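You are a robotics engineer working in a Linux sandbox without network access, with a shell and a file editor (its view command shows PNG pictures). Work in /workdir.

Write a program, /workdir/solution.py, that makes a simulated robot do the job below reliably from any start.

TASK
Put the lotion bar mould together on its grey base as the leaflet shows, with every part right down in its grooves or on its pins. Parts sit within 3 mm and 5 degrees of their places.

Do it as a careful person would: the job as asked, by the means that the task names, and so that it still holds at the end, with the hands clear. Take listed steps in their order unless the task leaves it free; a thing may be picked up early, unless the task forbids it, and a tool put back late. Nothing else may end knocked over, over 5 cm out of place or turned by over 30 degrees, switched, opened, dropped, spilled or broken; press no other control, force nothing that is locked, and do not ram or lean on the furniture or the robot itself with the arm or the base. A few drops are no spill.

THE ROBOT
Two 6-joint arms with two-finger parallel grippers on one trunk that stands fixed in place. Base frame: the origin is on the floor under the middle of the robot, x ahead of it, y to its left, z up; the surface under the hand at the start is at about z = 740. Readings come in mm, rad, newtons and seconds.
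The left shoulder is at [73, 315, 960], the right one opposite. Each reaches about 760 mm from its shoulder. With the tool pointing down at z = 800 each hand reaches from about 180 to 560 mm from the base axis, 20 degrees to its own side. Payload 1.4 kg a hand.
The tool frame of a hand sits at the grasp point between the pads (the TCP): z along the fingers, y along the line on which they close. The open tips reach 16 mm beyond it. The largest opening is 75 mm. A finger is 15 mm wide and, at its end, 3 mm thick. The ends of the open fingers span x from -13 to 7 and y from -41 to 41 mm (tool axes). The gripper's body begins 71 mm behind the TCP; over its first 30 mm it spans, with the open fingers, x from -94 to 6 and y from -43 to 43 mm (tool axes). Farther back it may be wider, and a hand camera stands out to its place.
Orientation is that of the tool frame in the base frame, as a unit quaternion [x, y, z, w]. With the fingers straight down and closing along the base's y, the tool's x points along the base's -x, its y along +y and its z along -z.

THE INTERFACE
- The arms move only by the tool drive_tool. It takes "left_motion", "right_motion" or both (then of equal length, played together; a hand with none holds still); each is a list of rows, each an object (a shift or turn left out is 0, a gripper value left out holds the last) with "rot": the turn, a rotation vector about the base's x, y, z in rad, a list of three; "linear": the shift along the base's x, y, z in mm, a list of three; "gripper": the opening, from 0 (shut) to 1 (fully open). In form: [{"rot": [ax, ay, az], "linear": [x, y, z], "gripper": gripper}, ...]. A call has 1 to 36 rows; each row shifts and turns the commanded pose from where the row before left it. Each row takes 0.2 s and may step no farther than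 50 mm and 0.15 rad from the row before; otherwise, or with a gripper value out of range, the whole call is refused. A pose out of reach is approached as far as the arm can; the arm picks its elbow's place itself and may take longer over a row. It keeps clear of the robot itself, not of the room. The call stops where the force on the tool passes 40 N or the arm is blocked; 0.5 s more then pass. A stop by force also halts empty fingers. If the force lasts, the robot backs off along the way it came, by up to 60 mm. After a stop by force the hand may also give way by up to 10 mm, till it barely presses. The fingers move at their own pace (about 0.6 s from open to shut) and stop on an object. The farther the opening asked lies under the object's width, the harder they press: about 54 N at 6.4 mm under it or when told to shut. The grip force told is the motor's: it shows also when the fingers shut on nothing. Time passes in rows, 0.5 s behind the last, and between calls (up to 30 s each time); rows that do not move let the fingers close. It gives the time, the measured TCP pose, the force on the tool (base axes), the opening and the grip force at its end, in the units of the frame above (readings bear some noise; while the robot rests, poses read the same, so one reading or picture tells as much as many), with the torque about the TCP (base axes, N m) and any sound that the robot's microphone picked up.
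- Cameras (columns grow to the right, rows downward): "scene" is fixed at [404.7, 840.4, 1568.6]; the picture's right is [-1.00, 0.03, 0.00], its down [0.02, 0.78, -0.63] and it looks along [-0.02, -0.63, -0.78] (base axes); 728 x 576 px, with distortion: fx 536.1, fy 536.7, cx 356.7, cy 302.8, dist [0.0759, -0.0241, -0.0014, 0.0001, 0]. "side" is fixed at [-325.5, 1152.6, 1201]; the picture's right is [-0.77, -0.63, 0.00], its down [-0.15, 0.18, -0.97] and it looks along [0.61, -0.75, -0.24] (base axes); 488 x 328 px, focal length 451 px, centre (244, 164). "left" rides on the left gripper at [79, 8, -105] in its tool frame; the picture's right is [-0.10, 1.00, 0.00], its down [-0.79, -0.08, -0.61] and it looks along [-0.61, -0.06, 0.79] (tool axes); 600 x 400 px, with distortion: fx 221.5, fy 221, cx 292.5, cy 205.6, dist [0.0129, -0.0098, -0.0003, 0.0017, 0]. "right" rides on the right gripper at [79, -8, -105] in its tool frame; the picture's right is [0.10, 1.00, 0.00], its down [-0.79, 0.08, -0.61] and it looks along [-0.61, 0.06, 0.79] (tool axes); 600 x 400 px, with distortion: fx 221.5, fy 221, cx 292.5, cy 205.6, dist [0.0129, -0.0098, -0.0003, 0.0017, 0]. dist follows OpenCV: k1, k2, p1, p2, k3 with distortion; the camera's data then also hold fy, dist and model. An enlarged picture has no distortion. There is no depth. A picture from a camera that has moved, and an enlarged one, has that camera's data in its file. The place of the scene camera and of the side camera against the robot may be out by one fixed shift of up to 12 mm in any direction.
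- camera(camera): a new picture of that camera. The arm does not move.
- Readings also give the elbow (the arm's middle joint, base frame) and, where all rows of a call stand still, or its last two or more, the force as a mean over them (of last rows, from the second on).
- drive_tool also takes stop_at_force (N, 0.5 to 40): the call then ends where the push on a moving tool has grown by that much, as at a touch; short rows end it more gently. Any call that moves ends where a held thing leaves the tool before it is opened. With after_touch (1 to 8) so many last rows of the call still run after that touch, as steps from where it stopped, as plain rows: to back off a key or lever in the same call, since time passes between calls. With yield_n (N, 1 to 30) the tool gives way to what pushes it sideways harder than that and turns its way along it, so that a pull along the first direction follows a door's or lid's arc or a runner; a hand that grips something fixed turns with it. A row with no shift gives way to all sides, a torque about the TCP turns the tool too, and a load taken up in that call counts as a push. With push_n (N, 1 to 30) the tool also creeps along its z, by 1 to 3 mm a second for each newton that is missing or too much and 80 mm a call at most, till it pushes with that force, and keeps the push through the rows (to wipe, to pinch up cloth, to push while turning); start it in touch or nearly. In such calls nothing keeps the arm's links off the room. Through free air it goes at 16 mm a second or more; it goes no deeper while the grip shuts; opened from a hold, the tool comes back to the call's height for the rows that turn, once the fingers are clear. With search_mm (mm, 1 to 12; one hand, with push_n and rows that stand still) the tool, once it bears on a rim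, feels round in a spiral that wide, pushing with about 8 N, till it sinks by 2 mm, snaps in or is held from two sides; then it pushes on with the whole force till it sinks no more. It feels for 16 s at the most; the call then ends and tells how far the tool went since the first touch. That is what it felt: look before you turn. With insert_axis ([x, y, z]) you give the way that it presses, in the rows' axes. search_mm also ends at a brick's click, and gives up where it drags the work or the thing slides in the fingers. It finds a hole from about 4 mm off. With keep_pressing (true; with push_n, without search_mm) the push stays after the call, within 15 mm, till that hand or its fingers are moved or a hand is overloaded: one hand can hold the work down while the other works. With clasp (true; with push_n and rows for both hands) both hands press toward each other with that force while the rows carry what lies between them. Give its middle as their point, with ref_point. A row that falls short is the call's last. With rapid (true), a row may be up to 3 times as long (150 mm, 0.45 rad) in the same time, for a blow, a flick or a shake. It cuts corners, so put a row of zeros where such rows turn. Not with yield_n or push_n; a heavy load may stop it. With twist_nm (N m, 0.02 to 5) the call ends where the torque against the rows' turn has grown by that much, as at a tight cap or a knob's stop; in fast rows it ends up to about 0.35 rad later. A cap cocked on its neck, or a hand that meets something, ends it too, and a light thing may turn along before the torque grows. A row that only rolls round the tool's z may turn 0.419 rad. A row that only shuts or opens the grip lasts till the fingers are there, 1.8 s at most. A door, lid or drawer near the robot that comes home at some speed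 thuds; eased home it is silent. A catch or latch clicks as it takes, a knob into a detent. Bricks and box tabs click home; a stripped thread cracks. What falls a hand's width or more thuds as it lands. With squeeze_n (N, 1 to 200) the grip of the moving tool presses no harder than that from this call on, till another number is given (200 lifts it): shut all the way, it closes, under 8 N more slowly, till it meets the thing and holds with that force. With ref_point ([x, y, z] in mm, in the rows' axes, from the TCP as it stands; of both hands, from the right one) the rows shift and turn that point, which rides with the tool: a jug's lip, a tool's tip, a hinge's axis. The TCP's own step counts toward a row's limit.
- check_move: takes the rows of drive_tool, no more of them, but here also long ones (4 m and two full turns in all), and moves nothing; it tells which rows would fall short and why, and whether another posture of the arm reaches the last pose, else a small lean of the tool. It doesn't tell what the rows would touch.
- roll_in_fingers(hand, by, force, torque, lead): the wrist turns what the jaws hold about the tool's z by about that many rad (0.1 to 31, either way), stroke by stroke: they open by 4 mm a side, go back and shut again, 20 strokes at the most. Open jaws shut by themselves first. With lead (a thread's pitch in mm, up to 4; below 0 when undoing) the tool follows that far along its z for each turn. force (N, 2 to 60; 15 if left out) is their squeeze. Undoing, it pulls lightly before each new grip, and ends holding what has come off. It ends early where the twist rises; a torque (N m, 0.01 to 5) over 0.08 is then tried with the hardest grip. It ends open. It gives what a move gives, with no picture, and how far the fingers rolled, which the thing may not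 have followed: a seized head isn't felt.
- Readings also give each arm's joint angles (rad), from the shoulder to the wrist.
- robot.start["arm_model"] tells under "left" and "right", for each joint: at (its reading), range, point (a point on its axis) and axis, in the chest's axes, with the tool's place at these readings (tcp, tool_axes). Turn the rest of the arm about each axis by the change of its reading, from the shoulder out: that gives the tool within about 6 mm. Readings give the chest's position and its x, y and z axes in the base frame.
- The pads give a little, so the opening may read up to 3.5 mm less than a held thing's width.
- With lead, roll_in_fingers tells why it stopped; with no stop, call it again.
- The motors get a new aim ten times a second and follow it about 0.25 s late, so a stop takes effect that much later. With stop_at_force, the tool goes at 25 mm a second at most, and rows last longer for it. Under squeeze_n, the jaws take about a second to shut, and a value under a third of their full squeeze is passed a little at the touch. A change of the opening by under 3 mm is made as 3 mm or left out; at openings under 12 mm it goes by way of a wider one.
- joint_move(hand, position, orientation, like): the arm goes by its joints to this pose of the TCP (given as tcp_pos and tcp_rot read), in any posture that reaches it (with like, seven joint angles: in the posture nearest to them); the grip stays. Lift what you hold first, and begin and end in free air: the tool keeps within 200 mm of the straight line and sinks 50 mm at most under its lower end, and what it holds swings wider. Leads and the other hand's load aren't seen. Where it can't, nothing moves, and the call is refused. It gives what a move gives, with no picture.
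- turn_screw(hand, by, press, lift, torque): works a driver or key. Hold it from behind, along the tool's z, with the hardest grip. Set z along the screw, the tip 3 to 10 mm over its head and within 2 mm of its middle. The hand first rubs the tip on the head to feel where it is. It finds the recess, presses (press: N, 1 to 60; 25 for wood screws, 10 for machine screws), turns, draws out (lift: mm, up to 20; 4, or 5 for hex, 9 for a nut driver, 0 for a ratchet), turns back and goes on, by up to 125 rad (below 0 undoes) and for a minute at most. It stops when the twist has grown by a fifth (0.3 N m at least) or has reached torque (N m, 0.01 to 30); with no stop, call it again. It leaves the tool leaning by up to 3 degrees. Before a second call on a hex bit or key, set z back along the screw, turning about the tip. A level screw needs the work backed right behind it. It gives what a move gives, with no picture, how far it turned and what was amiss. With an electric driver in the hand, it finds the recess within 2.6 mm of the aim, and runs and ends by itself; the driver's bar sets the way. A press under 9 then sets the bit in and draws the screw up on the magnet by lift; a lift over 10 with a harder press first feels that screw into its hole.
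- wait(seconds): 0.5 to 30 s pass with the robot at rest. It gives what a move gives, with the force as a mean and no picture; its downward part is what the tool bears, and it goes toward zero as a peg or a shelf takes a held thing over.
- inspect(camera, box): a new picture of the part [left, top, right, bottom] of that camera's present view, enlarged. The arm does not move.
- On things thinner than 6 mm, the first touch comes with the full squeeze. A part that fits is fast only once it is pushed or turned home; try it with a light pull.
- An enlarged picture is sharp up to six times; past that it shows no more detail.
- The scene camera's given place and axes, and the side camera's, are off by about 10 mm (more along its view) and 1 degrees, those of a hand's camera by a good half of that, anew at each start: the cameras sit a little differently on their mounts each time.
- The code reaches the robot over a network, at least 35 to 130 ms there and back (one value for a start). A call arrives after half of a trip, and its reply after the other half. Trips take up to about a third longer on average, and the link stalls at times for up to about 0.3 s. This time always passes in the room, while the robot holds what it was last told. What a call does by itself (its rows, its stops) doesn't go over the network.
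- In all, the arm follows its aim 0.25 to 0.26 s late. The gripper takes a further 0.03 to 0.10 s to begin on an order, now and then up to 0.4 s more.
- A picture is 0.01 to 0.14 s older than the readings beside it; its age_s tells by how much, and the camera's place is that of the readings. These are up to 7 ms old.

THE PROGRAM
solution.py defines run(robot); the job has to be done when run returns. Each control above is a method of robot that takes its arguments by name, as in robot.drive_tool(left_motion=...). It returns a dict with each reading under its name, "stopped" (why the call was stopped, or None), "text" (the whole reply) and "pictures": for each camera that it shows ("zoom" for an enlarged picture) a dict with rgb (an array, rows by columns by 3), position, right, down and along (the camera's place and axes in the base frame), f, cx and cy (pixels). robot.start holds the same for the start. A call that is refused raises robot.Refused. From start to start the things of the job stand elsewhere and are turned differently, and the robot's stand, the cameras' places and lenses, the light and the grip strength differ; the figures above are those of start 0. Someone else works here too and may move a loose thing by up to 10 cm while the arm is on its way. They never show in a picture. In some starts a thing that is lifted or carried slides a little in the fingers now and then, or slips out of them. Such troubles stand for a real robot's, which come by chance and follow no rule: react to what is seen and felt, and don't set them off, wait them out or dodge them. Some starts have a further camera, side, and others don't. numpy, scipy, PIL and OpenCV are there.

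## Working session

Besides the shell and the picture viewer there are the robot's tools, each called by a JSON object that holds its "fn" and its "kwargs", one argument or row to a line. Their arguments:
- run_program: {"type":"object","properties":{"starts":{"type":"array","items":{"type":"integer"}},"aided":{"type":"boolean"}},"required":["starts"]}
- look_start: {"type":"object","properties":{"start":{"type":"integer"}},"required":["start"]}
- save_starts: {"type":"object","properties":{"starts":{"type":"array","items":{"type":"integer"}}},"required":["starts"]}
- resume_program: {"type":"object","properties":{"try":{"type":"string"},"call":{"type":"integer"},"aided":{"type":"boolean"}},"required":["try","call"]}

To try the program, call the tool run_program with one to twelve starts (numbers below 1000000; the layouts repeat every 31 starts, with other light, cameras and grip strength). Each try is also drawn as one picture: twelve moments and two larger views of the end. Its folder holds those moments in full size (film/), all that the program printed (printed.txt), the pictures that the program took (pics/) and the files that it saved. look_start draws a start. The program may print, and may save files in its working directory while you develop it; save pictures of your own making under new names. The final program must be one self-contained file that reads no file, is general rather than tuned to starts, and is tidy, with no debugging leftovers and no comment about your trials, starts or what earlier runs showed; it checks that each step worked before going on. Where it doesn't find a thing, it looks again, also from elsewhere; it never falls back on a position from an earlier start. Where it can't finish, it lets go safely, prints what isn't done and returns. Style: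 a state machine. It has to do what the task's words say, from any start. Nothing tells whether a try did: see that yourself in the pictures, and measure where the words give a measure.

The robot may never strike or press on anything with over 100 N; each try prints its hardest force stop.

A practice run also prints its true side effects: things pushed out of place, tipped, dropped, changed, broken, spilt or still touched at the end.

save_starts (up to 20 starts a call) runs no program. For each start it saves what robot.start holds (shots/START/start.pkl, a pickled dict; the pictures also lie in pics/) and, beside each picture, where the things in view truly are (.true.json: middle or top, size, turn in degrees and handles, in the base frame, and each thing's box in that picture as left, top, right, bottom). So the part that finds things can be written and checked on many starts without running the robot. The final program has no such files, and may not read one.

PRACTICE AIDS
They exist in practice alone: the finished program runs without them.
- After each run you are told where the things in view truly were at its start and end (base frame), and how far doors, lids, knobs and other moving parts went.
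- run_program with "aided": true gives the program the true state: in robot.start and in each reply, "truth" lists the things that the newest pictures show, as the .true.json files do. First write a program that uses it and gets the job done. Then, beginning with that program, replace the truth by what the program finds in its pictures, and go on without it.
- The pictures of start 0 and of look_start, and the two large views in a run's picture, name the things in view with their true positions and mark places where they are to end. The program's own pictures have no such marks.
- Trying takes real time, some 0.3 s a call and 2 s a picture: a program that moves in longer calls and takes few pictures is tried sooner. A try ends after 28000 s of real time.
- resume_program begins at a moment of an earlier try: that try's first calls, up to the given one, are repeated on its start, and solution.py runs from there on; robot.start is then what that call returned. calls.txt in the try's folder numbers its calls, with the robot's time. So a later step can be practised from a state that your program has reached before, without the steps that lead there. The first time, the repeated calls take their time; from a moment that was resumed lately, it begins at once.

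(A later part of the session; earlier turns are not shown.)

```bash
cd /workdir; cat src/b_kin.py src/c_vision.py src/d_filter.py
```

```text
# ------------------------------------------------------------------ arm kinematics

class Kinematics:
    """One arm: a yaw joint, three parallel pitch joints, and a wrist of two crossing axes."""

    JOINTS = [0, 1, 3, 4, 5, 6]

    def __init__(self, model, chest):
        self.home = np.array(model["at"])[self.JOINTS]
        self.limits = np.array(model["range"])[self.JOINTS]
        self.points = apply(chest, model["point"])[self.JOINTS]
        axes = (np.array(model["axis"]) @ chest[:3, :3].T)[self.JOINTS]
        self.axes = axes / np.linalg.norm(axes, axis=1)[:, None]
        self.tool = chest @ pose(model["tcp"], turn_of(np.array(model["tool_axes"]).T))
        self.wrist = self.points[4] + self.axes[4] * ((self.points[5] - self.points[4]) @ self.axes[4])
        self.upper, self.fore = self.points[2] - self.points[1], self.points[3] - self.points[2]
        self.straight = self.home[2] - angle_about(self.axes[2], self.upper, self.fore)

    def _joint(self, index, change):
        motion = pose(turn=self.axes[index] * change)
        motion[:3, 3] = self.points[index] - motion[:3, :3] @ self.points[index]
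        return motion

    def forward(self, joints):
        """The tool's pose, and its twist for a unit turn of each joint."""
        motion, screws = np.eye(4), np.zeros((6, 6))
        for index, change in enumerate(joints - self.home):
            axis = motion[:3, :3] @ self.axes[index]
            screws[:, index] = np.r_[skew(apply(motion, self.points[index])) @ axis, axis]
            motion = motion @ self._joint(index, change)
        return motion @ self.tool, screws

    def solve(self, tool):
        """Joint angles for a pose of the tool, elbow up; None if the arm is too short."""
        motion = tool @ inverse(self.tool)
        foot, pitch_axis = self.points[0], self.axes[1]
        yaw = angle_about(self.axes[0], self.wrist - foot, apply(motion, self.wrist) - foot)
        motion = self._joint(0, -yaw) @ motion
        pointing = motion[:3, :3] @ self.axes[5]
        pitch = angle_about(pitch_axis, self.axes[5], pointing)
        pitched = pose(turn=pitch_axis * pitch)[:3, :3]
        rest = pitched.T @ motion[:3, :3]
        swing = angle_about(self.axes[4], self.axes[5], rest @ self.axes[5])
        roll = angle_about(self.axes[5], rest.T @ self.axes[4], self.axes[4])
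        span = apply(motion, self.wrist) + pitched @ (self.points[3] - self.wrist) - self.points[1]
        upper, fore = np.linalg.norm(self.upper), np.linalg.norm(self.fore)
        cosine = (span @ span - upper ** 2 - fore ** 2) / (2 * upper * fore)
        if abs(cosine) >= 1:
            return None
        elbow = self.straight + np.arccos(cosine) - self.home[2]
        bent = self.upper + pose(turn=pitch_axis * elbow)[:3, :3] @ self.fore
        shoulder = angle_about(pitch_axis, bent, span)
        return self.home + (yaw, shoulder, elbow, pitch - shoulder - elbow, swing, roll)

    def margin(self, joints):
        """Degrees left to the nearest joint limit, a straight elbow counting as one."""
        if joints is None:
            return -np.inf
        to_limits = np.minimum(joints - self.limits[:, 0], self.limits[:, 1] - joints)
        return min(to_limits.min(), (joints[2] - self.straight - 15 * DEG) / 2) / DEG


# ------------------------------------------------------------------ the gripper, in the tool's axes

FULL_OPENING, FINGERTIP, FINGER_FRONT, PAD_HALF = 75.0, 16.0, 6.1, 7.5
# Sections through a finger: z, x of its slanted back, inner and outer face beyond half the opening.
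FINGER = np.array([(15.5, -2.6, -0.4, 2.9), (8, -12.2, 0, 4.2), (0, -20.6, 0.4, 5.5), (-10.7, -29.6, 0.9, 7.3),
                   (-32, -47.6, 2, 16.1), (-50, -63, 2.9, 23.5), (-60, -94, 3, 25)])


def finger_sections(width, side):
    return np.array([[(x, side * (width / 2 + y), z) for x in (back, FINGER_FRONT) for y in (inner, outer)]
                     for z, back, inner, outer in FINGER])


def finger_outline(width):
    """The edges at which a hand's own camera sees its open fingers against the background."""
    edges = []
    for side in (-1, 1):
        sections = finger_sections(width, side)[:5]
        edges += [(a[k], b[k]) for a, b in zip(sections, sections[1:]) for k in (0, 3)]
        edges.append([(FINGER_FRONT, side * (width / 2 + y), FINGERTIP) for y in (0, 2.4)])
    return Shape("fingers", edges, [])


def gripper_pieces(width):
    """Convex pieces, as corner points, that together cover the gripper."""
    half = max(52.0, width / 2 + 27)
    pieces = [np.array(list(itertools.product((-94, 8), (-half, half), (-54, -100))), float)]
    for side in (-1, 1):
        sections = finger_sections(width, side)
        pieces += [np.r_[a, b] for a, b in zip(sections, sections[1:])]
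    return pieces


# ------------------------------------------------------------------ pictures

def to_pixels(points, focal, centre):
    return points[:, :2] / np.maximum(points[:, 2:], 1.0) * focal + centre


class View:
    """An undistorted picture of a hand camera; points are given in the camera's axes."""

    def __init__(self, picture):
        self.image = cv2.GaussianBlur(np.asarray(picture["rgb"], np.float32), (0, 0), 0.8)
        self.focal = picture["f"]
        self.centre = np.array([picture["cx"], picture["cy"]]) - 0.5
        self.size = np.array(self.image.shape[1::-1])
        self.covered = np.zeros(self.image.shape[:2], np.uint8)

    def project(self, points):
        return to_pixels(points, self.focal, self.centre)

    def cover(self, pieces):
        for piece in pieces:
            corners = np.clip(np.round(self.project(piece)), -3e4, 3e4).astype(np.int32)
            cv2.fillConvexPoly(self.covered, cv2.convexHull(corners), 1)
        reach = 2 * int(1.5 + self.focal / 150) + 1
        self.covered = cv2.dilate(self.covered, np.ones((reach, reach), np.uint8))

    def shows(self, points):
        pixels = self.project(points)
        inside = (points[:, 2] > 15) & (pixels > 4).all(1) & (pixels < self.size - 5).all(1)
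        columns, rows = pixels[inside].round().astype(int).T
        inside[inside] = self.covered[rows, columns] == 0
        return inside

    def colours(self, pixels):
        pixels = pixels.astype(np.float32)
        return cv2.remap(self.image, pixels[..., 0], pixels[..., 1], cv2.INTER_LINEAR,
                         borderMode=cv2.BORDER_REPLICATE)

    def contrast_across(self, pixels, normals, radius):
        """The colour gradient along each normal, at whole pixels from -radius to radius."""
        line = pixels[:, None] + np.arange(-radius - 1, radius + 2)[None, :, None] * normals[:, None]
        aside = 1.5 * normals[:, None, ::-1] * (1, -1)
        colours = sum(self.colours(line + k * aside) for k in (-1, 0, 1))
        return np.linalg.norm(colours[:, 2:] - colours[:, :-2], axis=2) / 6


def nearest_peaks(contrast):
    """Offset from the middle and height of the peak in each row that is both near and clear."""
    radius = contrast.shape[1] // 2
    offsets = np.arange(1 - radius, radius)
    left, middle, right = contrast[:, :-2], contrast[:, 1:-1], contrast[:, 2:]
    merit = ((middle > left) & (middle >= right)) * np.minimum(middle, 10) * np.exp(-1.5 * (offsets / radius) ** 2)
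    best = np.arange(len(contrast)), merit.argmax(1)
    a, b, c = left[best], middle[best], right[best]
    fraction = np.clip(0.5 * (a - c) / np.minimum(a - 2 * b + c, -1e-6), -0.5, 0.5)
    return offsets[best[1]] + fraction, np.where(merit[best] > 0, b, 0)


def crosses(origin, ends, boxes):
    """Whether the line from the origin to each end runs through one of the boxes."""
    rays = ends - origin
    scale = 1 / np.where(abs(rays) < 1e-9, 1e-9, rays)[:, None]
    first, second = (boxes[:, 0] + 0.06 - origin) * scale, (boxes[:, 1] - 0.06 - origin) * scale
    enter, leave = np.minimum(first, second).max(2), np.maximum(first, second).min(2)
    return ((leave > np.maximum(enter, 0)) & (enter < 1)).any(1)


class Samples:
    """Points on those edges of some shapes that a view should show."""

    SPACING = 6.0

    def __init__(self, view, shapes, places):
        self.view = view
        owner = np.concatenate([np.full(len(shape.edges), k) for k, shape in enumerate(shapes)])
        edges = np.concatenate([shape.edges for shape in shapes])
        ends = np.concatenate([apply(place, shape.edges) for shape, place in zip(shapes, places)])
        length = np.linalg.norm(view.project(ends[:, 0]) - view.project(ends[:, 1]), axis=1)
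        counts = np.where(length > 2.5, np.clip(np.ceil(length / self.SPACING), 1, 150), 0).astype(int)
        edge = np.repeat(np.arange(len(edges)), counts)
        share = ((np.arange(len(edge)) - (np.cumsum(counts) - counts)[edge] + 0.5) / counts[edge])[:, None]
        points = ends[edge, 0] * (1 - share) + ends[edge, 1] * share
        keep = np.flatnonzero(view.shows(points))
        for shape, place in zip(shapes, places):
            to_shape = inverse(place)
            eye, local = to_shape[:3, 3], apply(to_shape, points[keep])
            behind = crosses(eye, local, np.array([[shape.low, shape.high]]))
            behind[behind] = crosses(eye, local[behind], shape.boxes)
            keep = keep[~behind]
        edge, share = edge[keep], share[keep]
        self.owner = owner[edge]
        self.points = edges[edge, 0] * (1 - share) + edges[edge, 1] * share
        self.tangents = edges[edge, 1] - edges[edge, 0]
        self.place(places)
        self.weights = np.where(self._crowded(), 0.1, 1.0)

    def place(self, places):
        """Project the points anew; rows say how far each moves for a twist in the camera's axes."""
        places = np.array(places)[self.owner]
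        points = np.einsum("nij,nj->ni", places[:, :3, :3], self.points) + places[:, :3, 3]
        tangents = np.einsum("nij,nj->ni", places[:, :3, :3], self.tangents)
        self.pixels = self.view.project(points)
        along = self.view.project(points + 1e-4 * tangents) - self.pixels
        self.normals = along[:, ::-1] * (-1, 1) / (np.linalg.norm(along, axis=1)[:, None] + 1e-15)
        depth = np.maximum(points[:, 2:], 1.0)
        pull = np.c_[self.normals, -(self.normals * points[:, :2] / depth).sum(1)] * self.view.focal / depth
        self.rows = np.c_[pull, np.cross(points, pull)]

    def _crowded(self):
        """Points whose edge runs so close beside another that the picture merges the two."""
        a, b = cKDTree(self.pixels).query_pairs(5.0, output_type="ndarray").T
        apart = abs(((self.pixels[a] - self.pixels[b]) * self.normals[a]).sum(1))
        close = (abs((self.normals[a] * self.normals[b]).sum(1)) > 0.9) & (apart > 0.5) & (apart < 3.5)
        return np.isin(np.arange(len(self.pixels)), np.r_[a[close], b[close]])

    def contrast(self, radius, chosen=slice(None)):
        pixels = self.pixels[chosen]
        if not len(pixels):
            return np.zeros((0, 2 * radius + 1), np.float32)
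        return self.view.contrast_across(pixels, self.normals[chosen], radius)


def crosswise(normals):
    """Which edges run across the way that most of them run in the picture."""
    main = np.linalg.eigh(normals.T @ normals)[1][:, 1]
    return abs(normals @ main) < 0.6


def best_offset(contrast, rows, weights, rng):
    """The draw z from a unit normal prior for which the shifts rows @ z land best on contrast."""
    radius = contrast.shape[1] // 2
    edginess = contrast / (contrast + 5)
    edginess = (edginess - edginess.mean(1, keepdims=True)) * weights[:, None] * min(1.0, 150 / weights.sum())
    starts = np.arange(len(rows)) * contrast.shape[1]
    mean, root = np.zeros(6), np.eye(6)
    for blur in (radius / 10, radius / 14, radius / 20, radius / 40, 0, 0):
        table = cv2.GaussianBlur(edginess, (0, 1), max(0.7, blur)).ravel()
        draws = mean + rng.standard_normal((300 + 40 * radius, 6)) @ root.T
        draws[0] = mean
        cells = np.clip((draws @ rows.T).astype(np.float32) + radius + 0.5, 0, 2 * radius).astype(np.int32)
        merit = table[cells + starts].sum(1) - 0.25 * (draws ** 2).sum(1)
        elite = draws[np.argsort(-merit)[:24]]
        mean, root = elite[:3].mean(0), np.linalg.cholesky(np.cov(elite.T) + 1e-6 * np.eye(6))
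    return mean


# ------------------------------------------------------------------ what is known, and how well

class Belief:
    """The covariance of the errors of all frames; each frame owns some of its columns."""

    def __init__(self):
        self.frames = []
        self.covariance = np.zeros((0, 0))

    def enrol(self, frame, deviations):
        start = len(self.covariance)
        self.frames.append(frame)
        self.covariance = np.pad(self.covariance, (0, len(deviations)))
        columns = np.arange(start, len(self.covariance))
        self.loosen(columns, deviations)
        return columns

    def loosen(self, columns, deviations):
        self.covariance[columns, columns] += np.square(deviations)

    def reset(self, columns, deviations):
        self.covariance[columns, :] = self.covariance[:, columns] = 0
        self.loosen(columns, deviations)

    def correct(self, step):
        for frame in self.frames:
            frame.correct(step[frame.columns])

    def after(self, information, covariance=None):
        covariance = self.covariance if covariance is None else covariance
        result = np.linalg.solve(np.eye(len(covariance)) + covariance @ information, covariance)
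        return (result + result.T) / 2

    def observe(self, columns, errors, deviations):
        """Take in a direct measurement of some of the errors."""
        weights, pull = np.zeros((2, len(self.covariance)))
        weights[columns] = 1 / np.square(deviations)
        pull[columns] = weights[columns] * errors
        self.covariance = self.after(np.diag(weights))
        self.correct(self.covariance @ pull)

    def save(self):
        return self.covariance.copy(), [frame.local.copy() for frame in self.frames]

    def restore(self, saved):
        self.covariance = saved[0].copy()
        for frame, local in zip(self.frames, saved[1]):
            frame.local = local.copy()


class Frame:
    """An uncertain pose relative to a parent frame."""

    def __init__(self, belief, parent, local, deviations):
        self.belief, self.parent, self.local = belief, parent, local
        self.columns = belief.enrol(self, deviations)

    def pose(self):
        return self.local if self.parent is None else self.parent.pose() @ self.local

    def jacobian(self):
        """The frame's twist in the world for a unit of each error."""
        result = np.zeros((6, len(self.belief.covariance))) if self.parent is None else self.parent.jacobian()
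        result[:, self.columns] += adjoint(self.pose())
        return result

    def correct(self, step):
        self.local = self.local @ pose(step[:3], step[3:])

    def loosen(self, mm, degrees):
        self.belief.loosen(self.columns, spread(mm, degrees))

    def deviations(self):
        return np.sqrt(np.maximum(self.belief.covariance[self.columns, self.columns], 0))

    def put(self, parent, local, mm, degrees):
        self.parent, self.local = parent, local
        self.belief.reset(self.columns, spread(mm, degrees))

    def rebase(self, parent, relabel=np.eye(4)):
        """Hang the frame on another parent, and turn its axes, without losing what is known."""
        place = self.pose() @ relabel
        change = np.eye(len(self.belief.covariance))
        change[self.columns] = adjoint(inverse(place)) @ (self.jacobian() - parent.jacobian())
        self.belief.covariance = change @ self.belief.covariance @ change.T
        self.parent, self.local = parent, inverse(parent.pose()) @ place


class Body(Frame):
    """A thing with a shape. After a look, shown counts its edge points in view,
    and match is the share of them that the pictures bear out."""

    def __init__(self, belief, shape, parent, local, deviations):
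        super().__init__(belief, parent, local, deviations)
        self.shape = shape
        self.shown, self.match = 0, 0.0
        self.lost, self.seat = False, None

    def confirmed(self):
        return self.shown >= 15 and self.match >= Fit.GOOD_MATCH

    def refuted(self):
        return self.shown >= 15 and self.match < Fit.GOOD_MATCH


class Fit:
    """Brings the belief into line with pictures that one camera took from one place."""

    GOOD_MATCH = 0.4
    PIXEL_NOISE = 0.6

    def __init__(self, belief, camera, views, bodies):
        self.belief, self.camera, self.views, self.bodies = belief, camera, views, bodies
        self.rng = np.random.default_rng(0)
        self.moved = np.zeros(len(belief.covariance))
        self.left_open = belief.covariance
        self._sample()

    def run(self, anchors):
        """Align the anchors as one piece, then each other body, then polish all together."""
        others = [body for body in self.bodies if body not in anchors]
        for group in [anchors] + [[body] for body in others]:
            self._search(group)
        self._sample()
        for radius in (5, 4):
            self._polish(radius, self.bodies)
        self._grade()
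        trusted = [body for body in self.bodies if body.match >= 0.8 * self.GOOD_MATCH]
        for radius in (3, 3):
            information = self._polish(radius, trusted)
        self._grade()
        self.belief.covariance = self.belief.after(information)

    def _places(self):
        to_camera = inverse(self.camera.pose())
        return [to_camera @ body.pose() for body in self.bodies]

    def _sample(self):
        shapes, places = [body.shape for body in self.bodies], self._places()
        self.samples = [Samples(view, shapes, places) for view in self.views]

    def _relative(self, body):
        """The body's twist against the camera, in the camera's axes, for a unit of each error."""
        return adjoint(inverse(self.camera.pose())) @ (body.jacobian() - self.camera.jacobian())

    def _move(self, step):
        self.belief.correct(step)
        self.moved += step
        places = self._places()
        for samples in self.samples:
            samples.place(places)

    def _search(self, group):
        owners, narrowing = [self.bodies.index(body) for body in group], 1.0
        while True:
            chosen = [np.flatnonzero(np.isin(samples.owner, owners)) for samples in self.samples]
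            count = sum(map(len, chosen))
            if count < 12:
                return
            chosen = [indices[::1 + count // 350] for indices in chosen]
            rows, normals = (np.concatenate([getattr(samples, name)[k] for samples, k in zip(self.samples, chosen)])
                             for name in ("rows", "normals"))
            across = crosswise(normals)
            weights = np.where(across, np.clip(0.5 * len(rows) / (across.sum() + 1), 1, 4), 1)
            relative = self._relative(group[0])
            root = np.linalg.cholesky(relative @ self.left_open @ relative.T + np.diag(spread(0.02, 0.01) ** 2))
            doubt = np.percentile(np.linalg.norm(rows @ root, axis=1), 80) * narrowing
            if doubt > 1:
                radius = int(min(60, 3 * doubt + 3))
                contrast = np.concatenate([s.contrast(radius, k) for s, k in zip(self.samples, chosen)])
                offset = narrowing * best_offset(contrast, narrowing * rows @ root, weights, self.rng)
                self._move(self.left_open @ relative.T @ np.linalg.solve(root.T, offset))
            if doubt < 7:
                break
            narrowing *= 0.4
            self._sample()
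        self.left_open = self.belief.after(relative.T @ rows.T @ rows @ relative / 25, self.left_open)

    def _all(self, name):
        return np.concatenate([getattr(samples, name) for samples in self.samples])

    def _match(self, radius):
        """For all points: the offset of the nearest edge, and how that edge stands out."""
        contrast = np.concatenate([samples.contrast(8) for samples in self.samples])
        offsets, heights = nearest_peaks(contrast[:, 8 - radius:9 + radius])
        return offsets, heights / np.minimum(1.5 + 2.5 * np.median(contrast, 1), 11)

    @staticmethod
    def _model_noise(shape, sight):
        """The covariance of what no number of edge points averages out: a body's pose, and its size."""
        distance = np.linalg.norm(sight) / 100
        noise = np.diag(np.r_[spread(0.06 * distance, 0.05), np.full(3, 0.1)] ** 2) * (16 if shape is BOARD else 1)
        noise[:3, :3] += np.outer(sight, sight) * (0.001 * distance) ** 2
        return noise

    def _polish(self, radius, trusted):
        offsets, clearness = self._match(radius)
        weights = self._all("weights") * np.clip(clearness / 1.5, 0, 1) ** 2 / (1 + (4 * offsets / radius) ** 2) ** 2
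        owner, rows, points = self._all("owner"), self._all("rows"), self._all("points")
        information, pull = np.zeros_like(self.belief.covariance), np.zeros_like(self.moved)
        for index, (body, place) in enumerate(zip(self.bodies, self._places())):
            own, shape = owner == index, body.shape
            if body in trusted and own.sum() >= 8:
                local = rows[own] @ adjoint(place)
                effects = np.c_[local, local[:, :3] * (points[own] - shape.middle) / (shape.high - shape.middle)]
                weighted = effects.T * weights[own] / self.PIXEL_NOISE ** 2
                noise = self._model_noise(shape, points[own].mean(0) - inverse(place)[:3, 3])
                weighted = np.linalg.solve(np.eye(9) + weighted @ effects @ noise, weighted)[:6]
                relative = adjoint(inverse(place)) @ self._relative(body)
                information += relative.T @ (weighted @ local) @ relative
                pull += relative.T @ (weighted @ offsets[own])
        self._move(self.belief.after(information) @ (pull + information @ self.moved) - self.moved)
        return information

    def _grade(self):
        """Long edges also match a part that has slid along itself, so the others are judged apart."""
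        offsets, clearness = self._match(3)
        borne_out = (abs(offsets) < 1.2) & (clearness > 1)
        owner, weights, normals = self._all("owner"), self._all("weights"), self._all("normals")
        for index, body in enumerate(self.bodies):
            own = owner == index
            across = np.sqrt(weights[own]) * crosswise(normals[own])
            body.shown = weights[own].sum()
            body.match = min(weights[own] @ borne_out[own] / max(body.shown, 1e-9),
                             (across @ borne_out[own] + 2) / (across.sum() + 2) + 0.1)
```

```bash
cd /workdir; cat src/e_arm.py src/f_scene.py src/g_plan.py
```

```text
# ------------------------------------------------------------------ an arm

def camera_pose(picture):
    return pose(picture["position"], turn_of(np.c_[picture["right"], picture["down"], picture["along"]]))


def eased(count):
    share = np.arange(1, count + 1) / count
    return share ** 2 * (3 - 2 * share)


def line(start, goal, pace):
    """Poses along a straight way, on average pace mm apart; a degree counts as 4 mm."""
    length = max(np.linalg.norm(goal[:3, 3] - start[:3, 3]), 4 * angle_of(inverse(start) @ goal) / DEG)
    return [blend(start, goal, share) for share in eased(int(length / pace) + 2)]


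class Arm(Frame):
    """One arm. Its pose is the tool's true one: the reading, corrected by the errors of the joints.

    Of the twelve errors (local), six last and six change with every move. The joints stick,
    so each is aimed past its goal by its dead band, and by what it has lately fallen short.
    """

    LASTING, PASSING = np.full(6, 1.3 * DEG), np.array([0.13, 0.12, 0.12, 0.12, 0.12, 0.1]) * DEG
    DEAD_BAND = np.array([0.13, 0.37, 0.12, 0.19, 0.19, 0.13]) * DEG

    def __init__(self, belief, robot, name):
        super().__init__(belief, None, np.zeros(12), np.r_[self.LASTING, self.PASSING])
        start = robot.start
        self.robot, self.name = robot, name
        self.side = 1 if name == "left" else -1
        chest = pose(start["chest position"], turn_of(np.array(start["chest axes"]).T))
        self.kinematics = Kinematics(start["arm_model"][name], chest)
        self.joints, self.reading = self.kinematics.home, self.kinematics.tool
        self.aimed, self.shortfall = self.reading, np.zeros(6)
        self.width = self.opening = start[name + "_width"]
        picture = start["pictures"][name]
        self.mount = inverse(self.reading) @ camera_pose(picture)
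        self.lens = picture["f"], np.array([picture["cx"], picture["cy"]])
        self.frame_size = np.array(picture["rgb"].shape[1::-1])
        self.camera = Frame(belief, self, self.mount, spread(6, 0.35))
        self.held = None

    def true_joints(self):
        return self.joints + self.local[:6] + self.local[6:]

    def pose(self):
        return self.kinematics.forward(self.true_joints())[0] @ inverse(
            self.kinematics.forward(self.joints)[0]) @ self.reading

    def jacobian(self):
        result = np.zeros((6, len(self.belief.covariance)))
        result[:, self.columns] = np.tile(self.kinematics.forward(self.true_joints())[1], 2)
        return result

    def correct(self, step):
        self.local = self.local + step

    def picture(self, region=None):
        region = [0, 0, *self.frame_size] if region is None else region
        picture = self.robot.inspect(camera=self.name, box=[float(v) for v in region])["pictures"]["zoom"]
        self.reading = camera_pose(picture) @ inverse(self.mount)
        return View(picture)

    def region_around(self, points):
        """The part of the camera's frame that shows these points of the world."""
        pixels = to_pixels(apply(inverse(self.camera.pose()), points), *self.lens)
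        low, high = np.clip([pixels.min(0) - 15, pixels.max(0) + 15], 0, self.frame_size)
        half = self.frame_size / 2 * np.clip(((high - low) / self.frame_size).max(), 0.3, 0.6)
        middle = np.clip((low + high) / 2, half, self.frame_size - half)
        return np.r_[middle - half, middle + half]

    def solve(self, tool):
        joints = self.kinematics.solve(tool)
        if self.kinematics.margin(joints) < -4:
            raise Trouble(f"the {self.name} hand cannot reach there")
        return joints

    def rows_along(self, path, opening=None):
        """Rows that take the true joint angles through those of the path, one row for each."""
        here = self.kinematics.solve(self.pose())
        here = self.true_joints() if here is None else here
        low, high = self.kinematics.limits.T + np.array([[0.01], [-0.01]])
        low[2] = self.kinematics.straight + 0.15
        rows, before, lead = [], here, np.zeros(6)
        for joints in path:
            if abs(joints - before).max() > 1e-9:
                lead = self.DEAD_BAND * np.clip((joints - before) / (0.06 * DEG), -1, 1)
            self.goal = self.joints + joints - here
            aim = self.kinematics.forward(np.clip(self.goal + self.shortfall + lead, low, high))[0]
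            step, turn = aim[:3, 3] - self.aimed[:3, 3], turn_of(aim @ inverse(self.aimed))
            pieces = int(max(np.linalg.norm(step) / 49, np.linalg.norm(turn) / 0.148)) + 1
            rows += [{"linear": list(step / pieces), "rot": list(turn / pieces)}] * pieces
            self.aimed, before = aim, joints
        if opening is not None:
            self.opening = opening
            rows[0] = {**rows[0], "gripper": opening / FULL_OPENING}
        return rows

    def straight_path(self, goals, pace):
        stops = [self.pose()] + list(goals)
        return [self.solve(tool) for start, goal in zip(stops, stops[1:]) for tool in line(start, goal, pace)]

    def raised(self, tool, floor):
        """The pose, lifted as far as it takes to have the fingertips and their load above a floor."""
        points = [(0, y, FINGERTIP) for y in (-40, 40)]
        if self.held:
            points = np.r_[points, apply(self.held.local, self.held.shape.corners)]
        return shift(z=max(0.0, floor - apply(tool, points)[:, 2].min())) @ tool

    def high_path(self, goal, floor):
        """A way that rises to the floor, keeps above it, and ends at the goal or straight over it."""
        up, over = self.raised(self.pose(), floor), self.raised(goal, floor)
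        first, last = self.solve(up), self.solve(over)
        count = max(np.linalg.norm(over[:3, 3] - up[:3, 3]) / 28, abs(last - first).max() / 0.085)
        path = self.straight_path([up], 14) if up[2, 3] > self.pose()[2, 3] + 3 else []
        for share in eased(int(count) + 3):
            joints = first + share * (last - first)
            higher = self.kinematics.solve(self.raised(self.kinematics.forward(joints)[0], floor))
            path.append(joints if higher is None else higher)
        return path

    def glide(self, *goals, pace=5.0, free=True):
        drive({self: self.rows_along(self.straight_path(goals, pace))}, free)

    def grip(self, opening, **options):
        """Move the fingers alone."""
        self.opening = opening
        reply = self.robot.drive_tool(**{self.name + "_motion": [{"gripper": opening / FULL_OPENING}]}, **options)
        self.note(reply)

    def note(self, reply):
        """Take in the readings after a move."""
        joints = np.array(reply[self.name + "_joint angles"])[Kinematics.JOINTS]
        travel = abs(joints - self.joints).max()
        self.joints, self.width = joints, reply[self.name + "_width"]
        *vector, scalar = reply[self.name + "_tcp_rot"]
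        sine = np.linalg.norm(vector)
        self.reading = pose(reply[self.name + "_tcp_pos"], np.array(vector) / sine * 2 * np.arctan2(sine, scalar))
        self.belief.loosen(self.columns[:6], np.full(6, 0.15 * DEG * travel))
        self.local[:6] += 0.3 * self.local[6:]
        self.local[6:] = 0
        self.belief.reset(self.columns[6:], self.PASSING)
        return travel


def drive(rows_by_arm, free=True):
    """Play rows on one arm or both. Only a move through free air tells what the joints fall short by."""
    robot = next(iter(rows_by_arm)).robot
    length = max(map(len, rows_by_arm.values()))
    for first in range(0, length, 36):
        reply = robot.drive_tool(**{arm.name + "_motion": (rows + [{"linear": [0, 0, 0]}] * length)[:length][first:first + 36]
                                    for arm, rows in rows_by_arm.items()})
        if reply["stopped"]:
            break
    for arm in rows_by_arm:
        travel = arm.note(reply)
        if reply["stopped"]:
            arm.aimed = arm.reading
        elif free:
            arm.shortfall += np.clip(0.25 + travel, 0, 0.75) * (arm.goal - arm.joints)
    if reply["stopped"]:
        raise Trouble(f"the move was stopped: {reply['stopped']}")


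# ------------------------------------------------------------------ searching a picture for a shape

def edge_field(view, explained):
    """Blurred, doubled edge directions (cos, sin), without the edges that known things explain."""
    image = view.image.astype(np.uint8)
    across, down = (cv2.Sobel(view.image, cv2.CV_32F, *order) / 8 for order in ((1, 0), (0, 1)))
    cosine, sine = (across ** 2 - down ** 2).sum(2), 2 * (across * down).sum(2)
    power = np.hypot(cosine, sine)
    edges = cv2.Canny(image, 10, 20, L2gradient=True) * (view.covered == 0)
    for pixel, normal in explained:
        along = 4 * normal[::-1] * (1, -1)
        cv2.line(edges, (pixel - along).round().astype(int), (pixel + along).round().astype(int), 0, 3)
    grain = cv2.medianBlur((60 * np.sqrt(power).clip(0, 4)).astype(np.uint8), 13) / 60
    clearness = np.clip(np.sqrt(power) / (1.5 + 2.5 * grain) - 0.6, 0, 1)
    field = np.dstack([cosine, sine]) * ((edges > 0) * clearness / (power + 1e-3))[..., None]
    field = cv2.GaussianBlur(field, (0, 0), 2.5) * 6
    return (field / np.maximum(1, np.linalg.norm(field, axis=2))[..., None]).astype(np.float32)


def merit_of_places(view, field, shape, attitude, origins, to_camera):
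    """How well the field shows the shape, in one attitude, at each of many origins."""
    lengths = np.linalg.norm(shape.edges[:, 1] - shape.edges[:, 0], axis=1)
    marks = (np.arange(110) + 0.5) * lengths.sum() / 110
    edge = np.searchsorted(np.cumsum(lengths), marks)
    tangents = (shape.edges[edge, 1] - shape.edges[edge, 0]) / lengths[edge, None]
    points = shape.edges[edge, 1] - tangents * (np.cumsum(lengths)[edge] - marks)[:, None]
    turn = (to_camera @ attitude)[:3, :3]
    origins = apply(to_camera, origins + attitude[:3, 3])
    eyes = -origins @ turn
    on_faces = np.c_[points < shape.low + 1, points > shape.high - 1].astype(np.float32)
    facing = np.c_[eyes < shape.low, eyes > shape.high].astype(np.float32) @ on_faces.T > 0
    (x, y, z), (tx, ty, tz) = (origins.T[:, :, None].astype(np.float32) + (turn @ points.T)[:, None].astype(np.float32),
                               (turn @ tangents.T).astype(np.float32))
    x, y = x / np.maximum(z, 1), y / np.maximum(z, 1)
    columns, rows = (v * np.float32(view.focal) + np.float32(c) for v, c in zip((x, y), view.centre))
    found = cv2.remap(field, columns, rows, cv2.INTER_NEAREST)
    u, v = tx - x * tz, ty - y * tz
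    agreement = (found[..., 0] * (v * v - u * u) - found[..., 1] * 2 * u * v) / (u * u + v * v + 0.05)
    return (agreement * facing).sum(1) / np.sqrt(facing.sum(1) + 1)


def likely_places(view, field, shape, attitudes, spots, to_camera, rest_height, count):
    """The best few distinct poses among all attitudes at all spots (x, y)."""
    found = []
    for attitude in attitudes:
        origins = np.c_[spots, rest_height(attitude, spots)]
        merit = merit_of_places(view, field, shape, attitude, origins, to_camera)
        found += [(merit[k], shift(*origins[k]) @ attitude) for k in np.argsort(-merit)[:12]]
    places = []
    for _, place in sorted(found, key=lambda entry: -entry[0]):
        if all(abs(apply(place, shape.corners) - apply(other, shape.corners)).max() > 14 for other in places):
            places.append(place)
        if len(places) == count:
            break
    return places


def grid(xs, ys):
    return np.stack(np.meshgrid(xs, ys), -1).reshape(-1, 2).astype(float)


# ------------------------------------------------------------------ the scene

def distance_to(shape, place, points):
    """The least distance from some points to a solid."""
    local = apply(inverse(place), points)
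    rough = np.linalg.norm(np.maximum(np.maximum(shape.low - local, local - shape.high), 0), axis=1)
    if rough.min() > 15:
        return rough.min()
    local = local[rough <= 15, None]
    outside = np.maximum(np.maximum(shape.boxes[:, 0] - local, local - shape.boxes[:, 1]), 0)
    return min(15, np.linalg.norm(outside, axis=2).min())


class Scene:
    """The board, the base and the fourteen parts, as the hand cameras have seen them."""

    LEAFLET = Shape("leaflet", [], [box((200 + 0.25 * z, 450), (-230, 200), (z - 20, z + 30)) for z in range(0, 300, 50)])

    def __init__(self, belief):
        self.belief = belief
        self.board = Body(belief, BOARD, None, np.eye(4), np.zeros(6))
        self.base = Body(belief, BASE, self.board, np.eye(4), spread((1, 1, 0.05), (0.02, 0.02, 0.5)))
        self.parts = [Body(belief, shape, self.board, place, spread((0.7, 0.7, 0.2), (0.3, 0.1, 0.5)))
                      for shape, place in STOWED]
        self.views, self.latest = [], None

    def bodies(self):
        return [self.base, self.board] + [part for part in self.parts if not part.lost]

    def on_board(self, place):
        return inverse(self.board.pose()) @ place

    def photograph(self, arm, focus=None):
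        self.views = [arm.picture()]
        if focus is not None:
            self.views.append(arm.picture(arm.region_around(focus)))
        for view in self.views:
            view.cover([apply(inverse(arm.camera.local), piece) for piece in gripper_pieces(arm.width)])

    def fit(self, arm):
        """Fit the scene to the latest pictures; tells whether they bear out the well-known things."""
        bodies = [body for body in self.bodies() if body.parent is arm or not isinstance(body.parent, Arm)]
        loose = [body for body in bodies if body.parent is not None and (body.deviations() > spread(1.5, 1.5)).any()]
        anchors = [body for body in bodies if body not in loose and body.parent not in loose + [arm]]
        self.latest = Fit(self.belief, arm.camera, self.views, bodies)
        self.latest.run(anchors)
        shown = sum(body.shown for body in anchors)
        return shown > 30 and sum(body.shown * body.match for body in anchors) > 0.42 * shown

    def look(self, arm, focus=None):
        """Take pictures, an enlarged one around the focus too, and update all that they show."""
        self.photograph(arm, focus)
        for body in [self.base] + self.parts:
            body.loosen((0.05, 0.05, 0.01), (0.01, 0.01, 0.03))
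        before = self.belief.save()
        for doubt in (0, 0.5, 1.0):
            self.belief.loosen(arm.columns[6:], np.full(6, doubt * DEG))
            if self.fit(arm):
                return
            self.belief.restore(before)
        raise Trouble("the pictures do not match the kit")

    def jostle(self):
        """Allow for the play of the mould when something has touched it."""
        self.base.loosen((0.25, 0.25, 0.02), (0.02, 0.02, 0.1))
        for part in self.parts:
            if part.seat is not None:
                part.loosen((0.2, 0.2, 0.05), (0.3, 0.3, 0.4) if part.shape is POST else (0.25, 0.03, 0.08))

    def calibrate(self, arm):
        """Find how the camera sits on the hand from its picture of the open fingers."""
        fingers = Body(self.belief, finger_outline(arm.width), arm, np.eye(4), spread(0.05, 0.03))
        before = self.belief.save()
        Fit(self.belief, arm.camera, [arm.picture(arm.frame_size[[0, 1, 0, 1]] * (0.2, 0.3, 0.8, 0.9))],
            [fingers]).run([fingers])
        if fingers.match < 0.75:
            self.belief.restore(before)
        return fingers.match >= 0.75

    def find_kit(self, arm, table_height):
        """Find the base, and by it the board, in a picture from above."""
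        self.photograph(arm)
        view, before = self.views[0], self.belief.save()
        places = likely_places(view, edge_field(view, []), BASE, [turned(z=a) for a in range(-32, 33, 4)],
                               grid(np.arange(300, 720, 5), np.arange(-350, 350, 5)), inverse(arm.camera.pose()),
                               lambda _, spots: np.full(len(spots), table_height + BOARD_HEIGHT), 4)
        for place in places:
            self.board.put(None, place, (12, 12, 4), (0.1, 0.1, 2.5))
            if self.fit(arm) and self.base.match > 0.55 and self.board.confirmed():
                return True
            self.belief.restore(before)
        return False

    def height_map(self, without):
        """The height above the board of whatever is uppermost, as a function of spots (x, y)."""
        corner, heights = np.array([-500, -750]), np.full((750, 500), -BOARD_HEIGHT, np.float32)
        solids = [apply(self.on_board(body.pose()), list(itertools.product(*solid.T))) for body in self.bodies()
                  if body is not without and not isinstance(body.parent, Arm) for solid in body.shape.boxes]
        for solid in sorted(solids, key=lambda points: points[:, 2].max()):
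            outline = cv2.convexHull(((solid[:, :2] - corner) / 2).round().astype(np.int32))
            cv2.fillConvexPoly(heights, outline, solid[:, 2].max())
        return lambda spots: heights[tuple(np.clip((spots - corner) / 2 + 0.5, 0, (499, 749)).astype(int).T[::-1])]

    def find(self, part, arm, attitudes, around, reach):
        """Search the latest pictures for a lost part that rests within reach of a spot on the board."""
        view, samples, shape = self.views[0], self.latest.samples[0], part.shape
        known = np.array([body.confirmed() for body in self.latest.bodies])[samples.owner]
        field = edge_field(view, zip(samples.pixels[known], samples.normals[known]))
        spots = around + grid(*[np.arange(-reach, reach + 1, 4)] * 2)
        to_camera = inverse(self.on_board(arm.camera.pose()))
        spots = spots[view.shows(apply(to_camera, np.c_[spots, np.full(len(spots), 25)])) & (spots[:, 0] < 200)]
        height_at = self.height_map(part)

        def rest_height(attitude, spots):
            middles = apply(attitude, shape.middle * (1, 1, 1) + np.outer((-0.3, 0, 0.3), shape.high * (1, 0, 0)))
            return np.median([height_at(spots + middle[:2]) for middle in middles], 0) - apply(attitude, shape.corners)[:, 2].min()

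        before, best = self.belief.save(), (0, None)
        part.lost = False
        for place in likely_places(view, field, shape, attitudes, spots, to_camera, rest_height, 8) if len(spots) else []:
            part.put(self.board, place, 2.5, 2.5)
            if self.fit(arm) and part.shown > 20 and part.match > max(best[0], 0.5):
                best = part.match, part.local
            self.belief.restore(before)
        part.lost = best[1] is None
        if not part.lost:
            part.put(self.board, best[1], 2, 2)
        self.fit(arm)
        return not part.lost

    def clearance(self, points, without=()):
        """The least distance from some points to the table, the leaflet and the things on the board."""
        board = self.board.pose()
        gaps = [apply(inverse(board), points)[:, 2].min() + BOARD_HEIGHT, distance_to(self.LEAFLET, board, points)]
        return min(gaps + [distance_to(body.shape, body.pose(), points) for body in self.bodies()
                           if body not in without and not isinstance(body.parent, Arm)])


# ------------------------------------------------------------------ planning a transfer

CARRY_HEIGHT = 92.0
# For each shape: the height of the fingertips on the part, and where along it they may take hold.
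GRIP_HEIGHT = {POST: 33.0, WALL: 22.0, TEAL: 25.0, PINK: 27.0, BAR: 3.5}
GRIP_SPOTS = {POST: (-2.0,), WALL: (-14, -40, -58, 2), TEAL: (-14, -40, -58, 2), PINK: (-3, 3),
              BAR: (-14, -40, 2)}
LEANS = (12, 18, 24, 29, 5, -3, -12)

Transfer = namedtuple("Transfer", "cost arm part relabel grasp opening goal")
Plan = namedtuple("Plan", "cost transfer seat final")


def tool_at_tip(tip, lean):
    """The tool with its fingertips at a frame, leaning by so many degrees to point along its x."""
    return tip @ turned(y=180 - lean) @ shift(-1.8, 0, -FINGERTIP)


def tip_of(tool):
    return apply(tool, (1.8, 0, FINGERTIP))


def thickness(shape):
    return 2 * shape.high[1]


def gripper_points(arm, width):
    """Points all over the fingers, the gripper's underside and the camera."""
    points = [arm.camera.local[:3, 3] + 15 * np.array(list(itertools.product((-1, 0, 1), repeat=3))),
              np.array(list(itertools.product(range(-94, 9, 10), range(-50, 51, 10), (-54,))))]
    for z in np.arange(FINGERTIP, -55, -4):
        back, inner, outer = (np.interp(-z, -FINGER[:, 0], column) for column in FINGER.T[1:])
        xs = np.linspace(min(back, -PAD_HALF), PAD_HALF, int((PAD_HALF - back) / 4) + 3)
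        points.append([(x, side * (width / 2 + y), z) for x in xs for y in (inner, outer) for side in (-1, 1)])
    return np.concatenate(points)


def strain(arm, tools):
    """A cost that grows as the poses come near the limits of the arm."""
    margin = min(arm.kinematics.margin(arm.kinematics.solve(tool)) for tool in tools)
    return np.inf if margin < 1 else max(0.0, 20 - margin) ** 2 / 12


class Planner:
    """Chooses hand, part and grasp so that both ends of a transfer are in reach and clear."""

    def __init__(self, scene, arms):
        self.scene, self.arms = scene, arms
        self.known, self.clouds = {}, {}

    def _end(self, arm, part, place, grasp, opening):
        """The cost of holding a part at a place, and the turn of the part's axes that goes with it."""
        key = arm, place.tobytes(), grasp.tobytes(), opening
            if (arm, opening) not in self.clouds:
                self.clouds[arm, opening] = gripper_points(arm, opening)
            lift = shift(z=CARRY_HEIGHT - self.scene.on_board(place)[2, 3])
            self.known[key] = np.inf, None
            for relabel in part.shape.symmetries:
                tool = place @ relabel @ grasp
                cost = strain(arm, (tool, lift @ tool))
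                if cost < self.known[key][0]:
                    points = apply(tool, self.clouds[arm, opening])
                    gap = self.scene.clearance(np.r_[points, points + (0, 0, 12)], [part])
                    cost += np.inf if gap < 1.5 else max(0.0, 6 - gap) ** 2
                    self.known[key] = min(self.known[key], (cost, relabel), key=lambda entry: entry[0])

    def direct(self, part, start, goal):
        """The best way to bring a part from start to goal (poses in the world) with one grasp."""
        shape, best = part.shape, Transfer(np.inf, *[None] * 6)
        for arm, spot, lean, play in itertools.product(self.arms, GRIP_SPOTS[shape], LEANS, (14, 8)):
            grasp = tool_at_tip(shift(spot, 0, GRIP_HEIGHT[shape]), lean)
            cost = 0.1 * abs(spot - GRIP_SPOTS[shape][0]) + 0.012 * (lean - LEANS[0]) ** 2 + 0.5 * (14 - play)
            if cost < best.cost:
                put, goal_turn = self._end(arm, part, goal, grasp, thickness(shape) + 8)
                if cost + put < best.cost:
                    take, relabel = self._end(arm, part, start, grasp, thickness(shape) + play)
                    if cost + put + take < best.cost:
                        best = Transfer(cost + put + take, arm, part, relabel, grasp, thickness(shape) + play,
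                                        inverse(self.scene.base.pose()) @ goal @ goal_turn)
        return best

    def rests(self, part):
        """Free places on the base, or across the mould, where a part can wait for another grasp."""
        shape, base = part.shape, self.scene.base.pose()
        if shape is BAR:
            places = [shift(x, 0, RIM) @ ACROSS for x in (-48, 0, 48)]
        elif shape in (POST, WALL):
            places = [shift(x, y, BASE_TOP) @ turned(z=heading) for x in (-40, 10) for y in (-45, 0, 45)
                      for heading in ((0, 45) if shape is POST else (0, 45, 90, 135))]
        else:
            return []
        samples = np.array(list(itertools.product(np.linspace(shape.low[0], shape.high[0], 30),
                                                  (shape.low[1], shape.high[1]), (9.0, shape.high[2]))))
        return [base @ place for place in places if self.scene.clearance(apply(base @ place, samples), [part]) > 8]

    def towards(self, parts, seat):
        """The cheapest way to get one of the parts to a seat, with its first transfer."""
        goal = self.scene.base.pose() @ seat
        direct = min((self.direct(part, part.pose(), goal) for part in parts), key=lambda way: way.cost)
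        best, detour = Plan(direct.cost, direct, seat, True), 22
        for rest in self.rests(parts[0]) if best.cost > detour else []:
            onward = self.direct(parts[0], rest, goal).cost + detour
            for part in parts if onward < best.cost else []:
                first = self.direct(part, part.pose(), rest)
                if first.cost + onward < best.cost:
                    best = Plan(first.cost + onward, first, seat, False)
        return best

    def choose(self, parts, seats):
        """The hardest seat goes first, while there is most choice and room."""
        self.known, self.clouds = {}, {}
        plans = [plan for plan in (self.towards(parts, seat) for seat in seats) if plan.cost < np.inf]
        if not plans:
            raise Trouble(f"no grasp brings a {parts[0].shape.name} to its seat")
        return max(plans, key=lambda plan: plan.cost)
```

```bash
cd /workdir; cat dev/harness.py dev/build.py dev/brief.py dev/looks.py dev/hook2.py; ls dev runs; nproc; free -g
```

```text
"""dev only: runs prog with logging, checkpoints and overlays. config in /workdir/dev/cfg.json"""
from dbg import *
import json, sys, io, traceback, os
import prog
from prog import DEG
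SHAPES={n:getattr(prog,n) for n in 'BASE POST WALL TEAL PINK BAR BOARD'.split()}
class Proxy:
    def __init__(s,r,n): s.r=r; s.start=r.start; s.n=n; s.last=r.start; s.truth=r.start.get('truth'); s.spent={}; s.pics=[]
    def __getattr__(s,name):
        f=getattr(s.r,name)
        def g(**k):
            t=time.time(); t0=s.last.get('t',0); r=f(**k); s.n+=1; s.spent[name]=s.spent.get(name,0)+time.time()-t
            if 'left_tcp_pos' in r: s.last=r
            if r.get('truth'): s.truth=r['truth']
            if name=='inspect': s.pics=(s.pics+[r['pictures']['zoom']])[-2:]
            if r.get('stopped'): log('STOPPED',r['stopped'])
            return r
        return g
class P(pickle.Pickler):
    def persistent_id(s,o):
        if isinstance(o,Proxy): return 'robot'
        if isinstance(o,(prog.View,prog.Fit)): return 'none'
        for n,v in SHAPES.items():
            if o is v: return n
class U(pickle.Unpickler):
    def persistent_load(s,i): return RB if i=='robot' else None if i=='none' else SHAPES[i]
def load(path): return U(open(path,'rb')).load()
RB=None; LOG=None; CFG={}; BEFORE=[None]
def log(*a):
    if LOG: print('[%d]'%RB.n,*a,file=LOG,flush=True)
def vec(T): return '(%s | %s)'%(' '.join('%.1f'%v for v in T[:3,3]),' '.join('%.1f'%v for v in prog.turn_of(T)/DEG))
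def wrap(cls,name,after):
    f=getattr(cls,name)
    def g(*a,**k):
        try: r=f(*a,**k)
        except prog.Trouble as e: after(e,*a,**k); raise
        after(r,*a,**k); return r
    setattr(cls,name,g)
def save_look(S,arm,tag=''):
    ims=overlay(S.latest,1.0); W=np.concatenate([i[:390,:590] for i in ims],1)
    Image.fromarray(W).save('look/%04d.jpg'%RB.n,quality=88)
    if CFG.get('raw'):
        pics=[dict(p,rgb=cv2.imencode('.png',np.ascontiguousarray(p['rgb']))[1]) for p in RB.pics[-len(S.views):]]
        P(open('look/%04d.pkl'%RB.n,'wb')).dump(dict(pics=pics,scene=S,arm=arm,before=BEFORE[0],reply={k:v for k,v in RB.last.items() if k not in('pictures','text')}))
def on_look(r,S,arm,*a,**k):
    log('  look',arm.name[0],'FAIL' if isinstance(r,Exception) else '',grades(S),'tip',prog.tip_of(prog.inverse(S.base.pose())@arm.pose()).round(1),'w%.1f'%arm.width,*([vec(S.base.local),RB.last[arm.name+'_ft_force']] if arm.opening==0 and not arm.held else [])); save_look(S,arm)
def on_find(r,S,part,arm,*a,**k): log('  find',part.shape.name,r,vec(part.local),'%.2f'%part.match); save_look(S,arm)
def on_move(r,F,*places,**k): log('  move to',vec(places[-1]),'got',vec(F.place()),'hand',vec(prog.inverse(F.part.local)@prog.turned(y=180)),'m%.2f/%d'%(F.part.match,F.part.shown),'Fz',RB.last[F.arm.name+'_ft_force'][2])
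def run(robot):
    global RB,LOG
    cfg=json.load(open('/workdir/dev/cfg.json')); os.makedirs('look',exist_ok=True); os.makedirs('ck',exist_ok=True); LOG=open('log.txt','w')
    CFG.update(cfg); wrap(prog.Scene,'photograph',lambda r,S,*a,**k:BEFORE.__setitem__(0,S.belief.save() if CFG.get('raw') else None)); wrap(prog.Scene,'look',on_look); wrap(prog.Scene,'find',on_find); wrap(prog.Fitter,'move',on_move)
    if robot.start.get('t',0)>0:
        RB=Proxy(robot,int(os.path.basename(cfg['resume']).split('_')[0])); A=load(cfg['resume'])
        if cfg.get('state'): A.state=cfg['state']
    else: RB=Proxy(robot,0); A=prog.Assembly(RB)
    t0=time.time(); k=0
    if cfg.get('hook'): exec(open(cfg['hook']).read(),{'A':A,'RB':RB,'log':log,'vec':vec,'H':sys.modules[__name__],**vars(prog)})
    try:
        while A.state:
            P(open('ck/%04d_%s.pkl'%(RB.n,A.state),'wb')).dump(A)
            done=sum(p.seat is not None for p in A.scene.parts)
            if A.state==cfg.get('stop') and done>=cfg.get('stop_at',0) and k: break
            x=''
            if A.state=='pick':
                T=A.plan.transfer; x='%s %s at %s goal %s final %s cost %.0f grasp %s open %.0f'%(T.arm.name,T.part.shape.name,vec(A.scene.on_board(T.part.pose())),vec(T.goal),A.plan.final,A.plan.cost,vec(T.grasp@prog.turned(y=180)),T.opening)
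            log('STATE',A.state,'t=%.0f real=%.0f'%(RB.last['t'],time.time()-t0),x); A.step(); k+=1
    except Exception as e:
        log(traceback.format_exc()); print('EXC',repr(e))
    log('seated',' '.join(p.shape.name[0]+'%.1f'%(prog.inverse(p.seat)@p.local)[2,3] for p in A.scene.parts if p.seat is not None))
    print('calls',RB.n,'state',A.state,'seated',sum(p.seat is not None for p in A.scene.parts),'real %.0f'%(time.time()-t0),{k:round(v) for k,v in RB.spent.items()})
import glob
def source(): return ''.join(open(f).read() for f in sorted(glob.glob('/workdir/src/[a-z]_*.py')))
if __name__=='__main__': open('/workdir/dev/prog.py','w').write(source())
"""brief.py RUN [from] [to] [-l]: log without looks"""
import sys,glob,re
a=[x for x in sys.argv[1:] if x!='-l']
for d in sorted(glob.glob('/workdir/runs/'+a[0]+'*')):
    print('==',d); lo=int(a[1]) if len(a)>1 else 0; hi=int(a[2]) if len(a)>2 else 1e9; n=0
    for l in open(d+'/log.txt'):
        m=re.match(r'\[(\d+)\]',l); n=int(m.group(1)) if m else n
        if not lo<=n<=hi or (' look ' in l and 'FAIL' not in l and '-l' not in sys.argv) or re.match(r'\s+[~^]+$',l) or re.search('STATE (choose|release|fit) ',l): continue
        print(l.rstrip()[:190].replace('   ',' ').replace('-0.0 ','0 ').replace('0.0 ','0 ') if 0 else re.sub(r'(?<![\d.])-?0\.0\b','0',l.rstrip()).replace('   ',' ')[:190])
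"""looks.py RUN n1 n2 ... -> pics/m0.png (overlays)"""
import sys,glob; sys.path.insert(0,'/workdir/dev')
from dbg import *
d=glob.glob('/workdir/runs/'+sys.argv[1]+'*')[-1]; ims=[]
for n in sys.argv[2:]:
    im=np.array(Image.open('%s/look/%04d.jpg'%(d,int(n)))); cv2.putText(im,n,(5,20),0,.7,(255,0,255),2); ims.append(im)
sheet(ims,1 if max(i.shape[1] for i in ims)>700 else 2)
for p,(sh,q) in zip(A.scene.parts,STOWED):
    if sh is BAR: p.put(A.scene.board,q,(0.7,0.7,0.2),(0.3,0.1,0.5))
for k in range(4): A.scene.jostle()
dev:
__pycache__
an3.py
an4.py
an5.py
an6.py
an7.py
ba.py
ba_out.pkl
brief.py
build.py
cfg.json
dbg.py
dl.py
ffit.py
ffit2.py
ffit3.py
fit1.py
fit2.pkl
fit2.py
fit3.py
geo.py
groups.pkl
harness.py
hook1.py
hook2.py
kin.py
looks.py
old_solution.py
poses10.pkl
poses15.pkl
poses4.pkl
prog.py
reach.py
t8.py
t_find.py
t_mount.py
t_plan.py
t_seq.py

runs:
002_start1
004_start1
005_start1
006_start7
007_start10
007_start15
007_start4
008_start10
008_start4
009_start4
010_start0
010_start1
010_start10
010_start4
011_start4
012_start4
013_start4
014_start4
015_start4
016_start4
017_start4
018_start4
019_start4
2
               total        used        free      shared  buff/cache   available
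Mem:               3           0           3           0           0           3
Swap:              0           0           0
```

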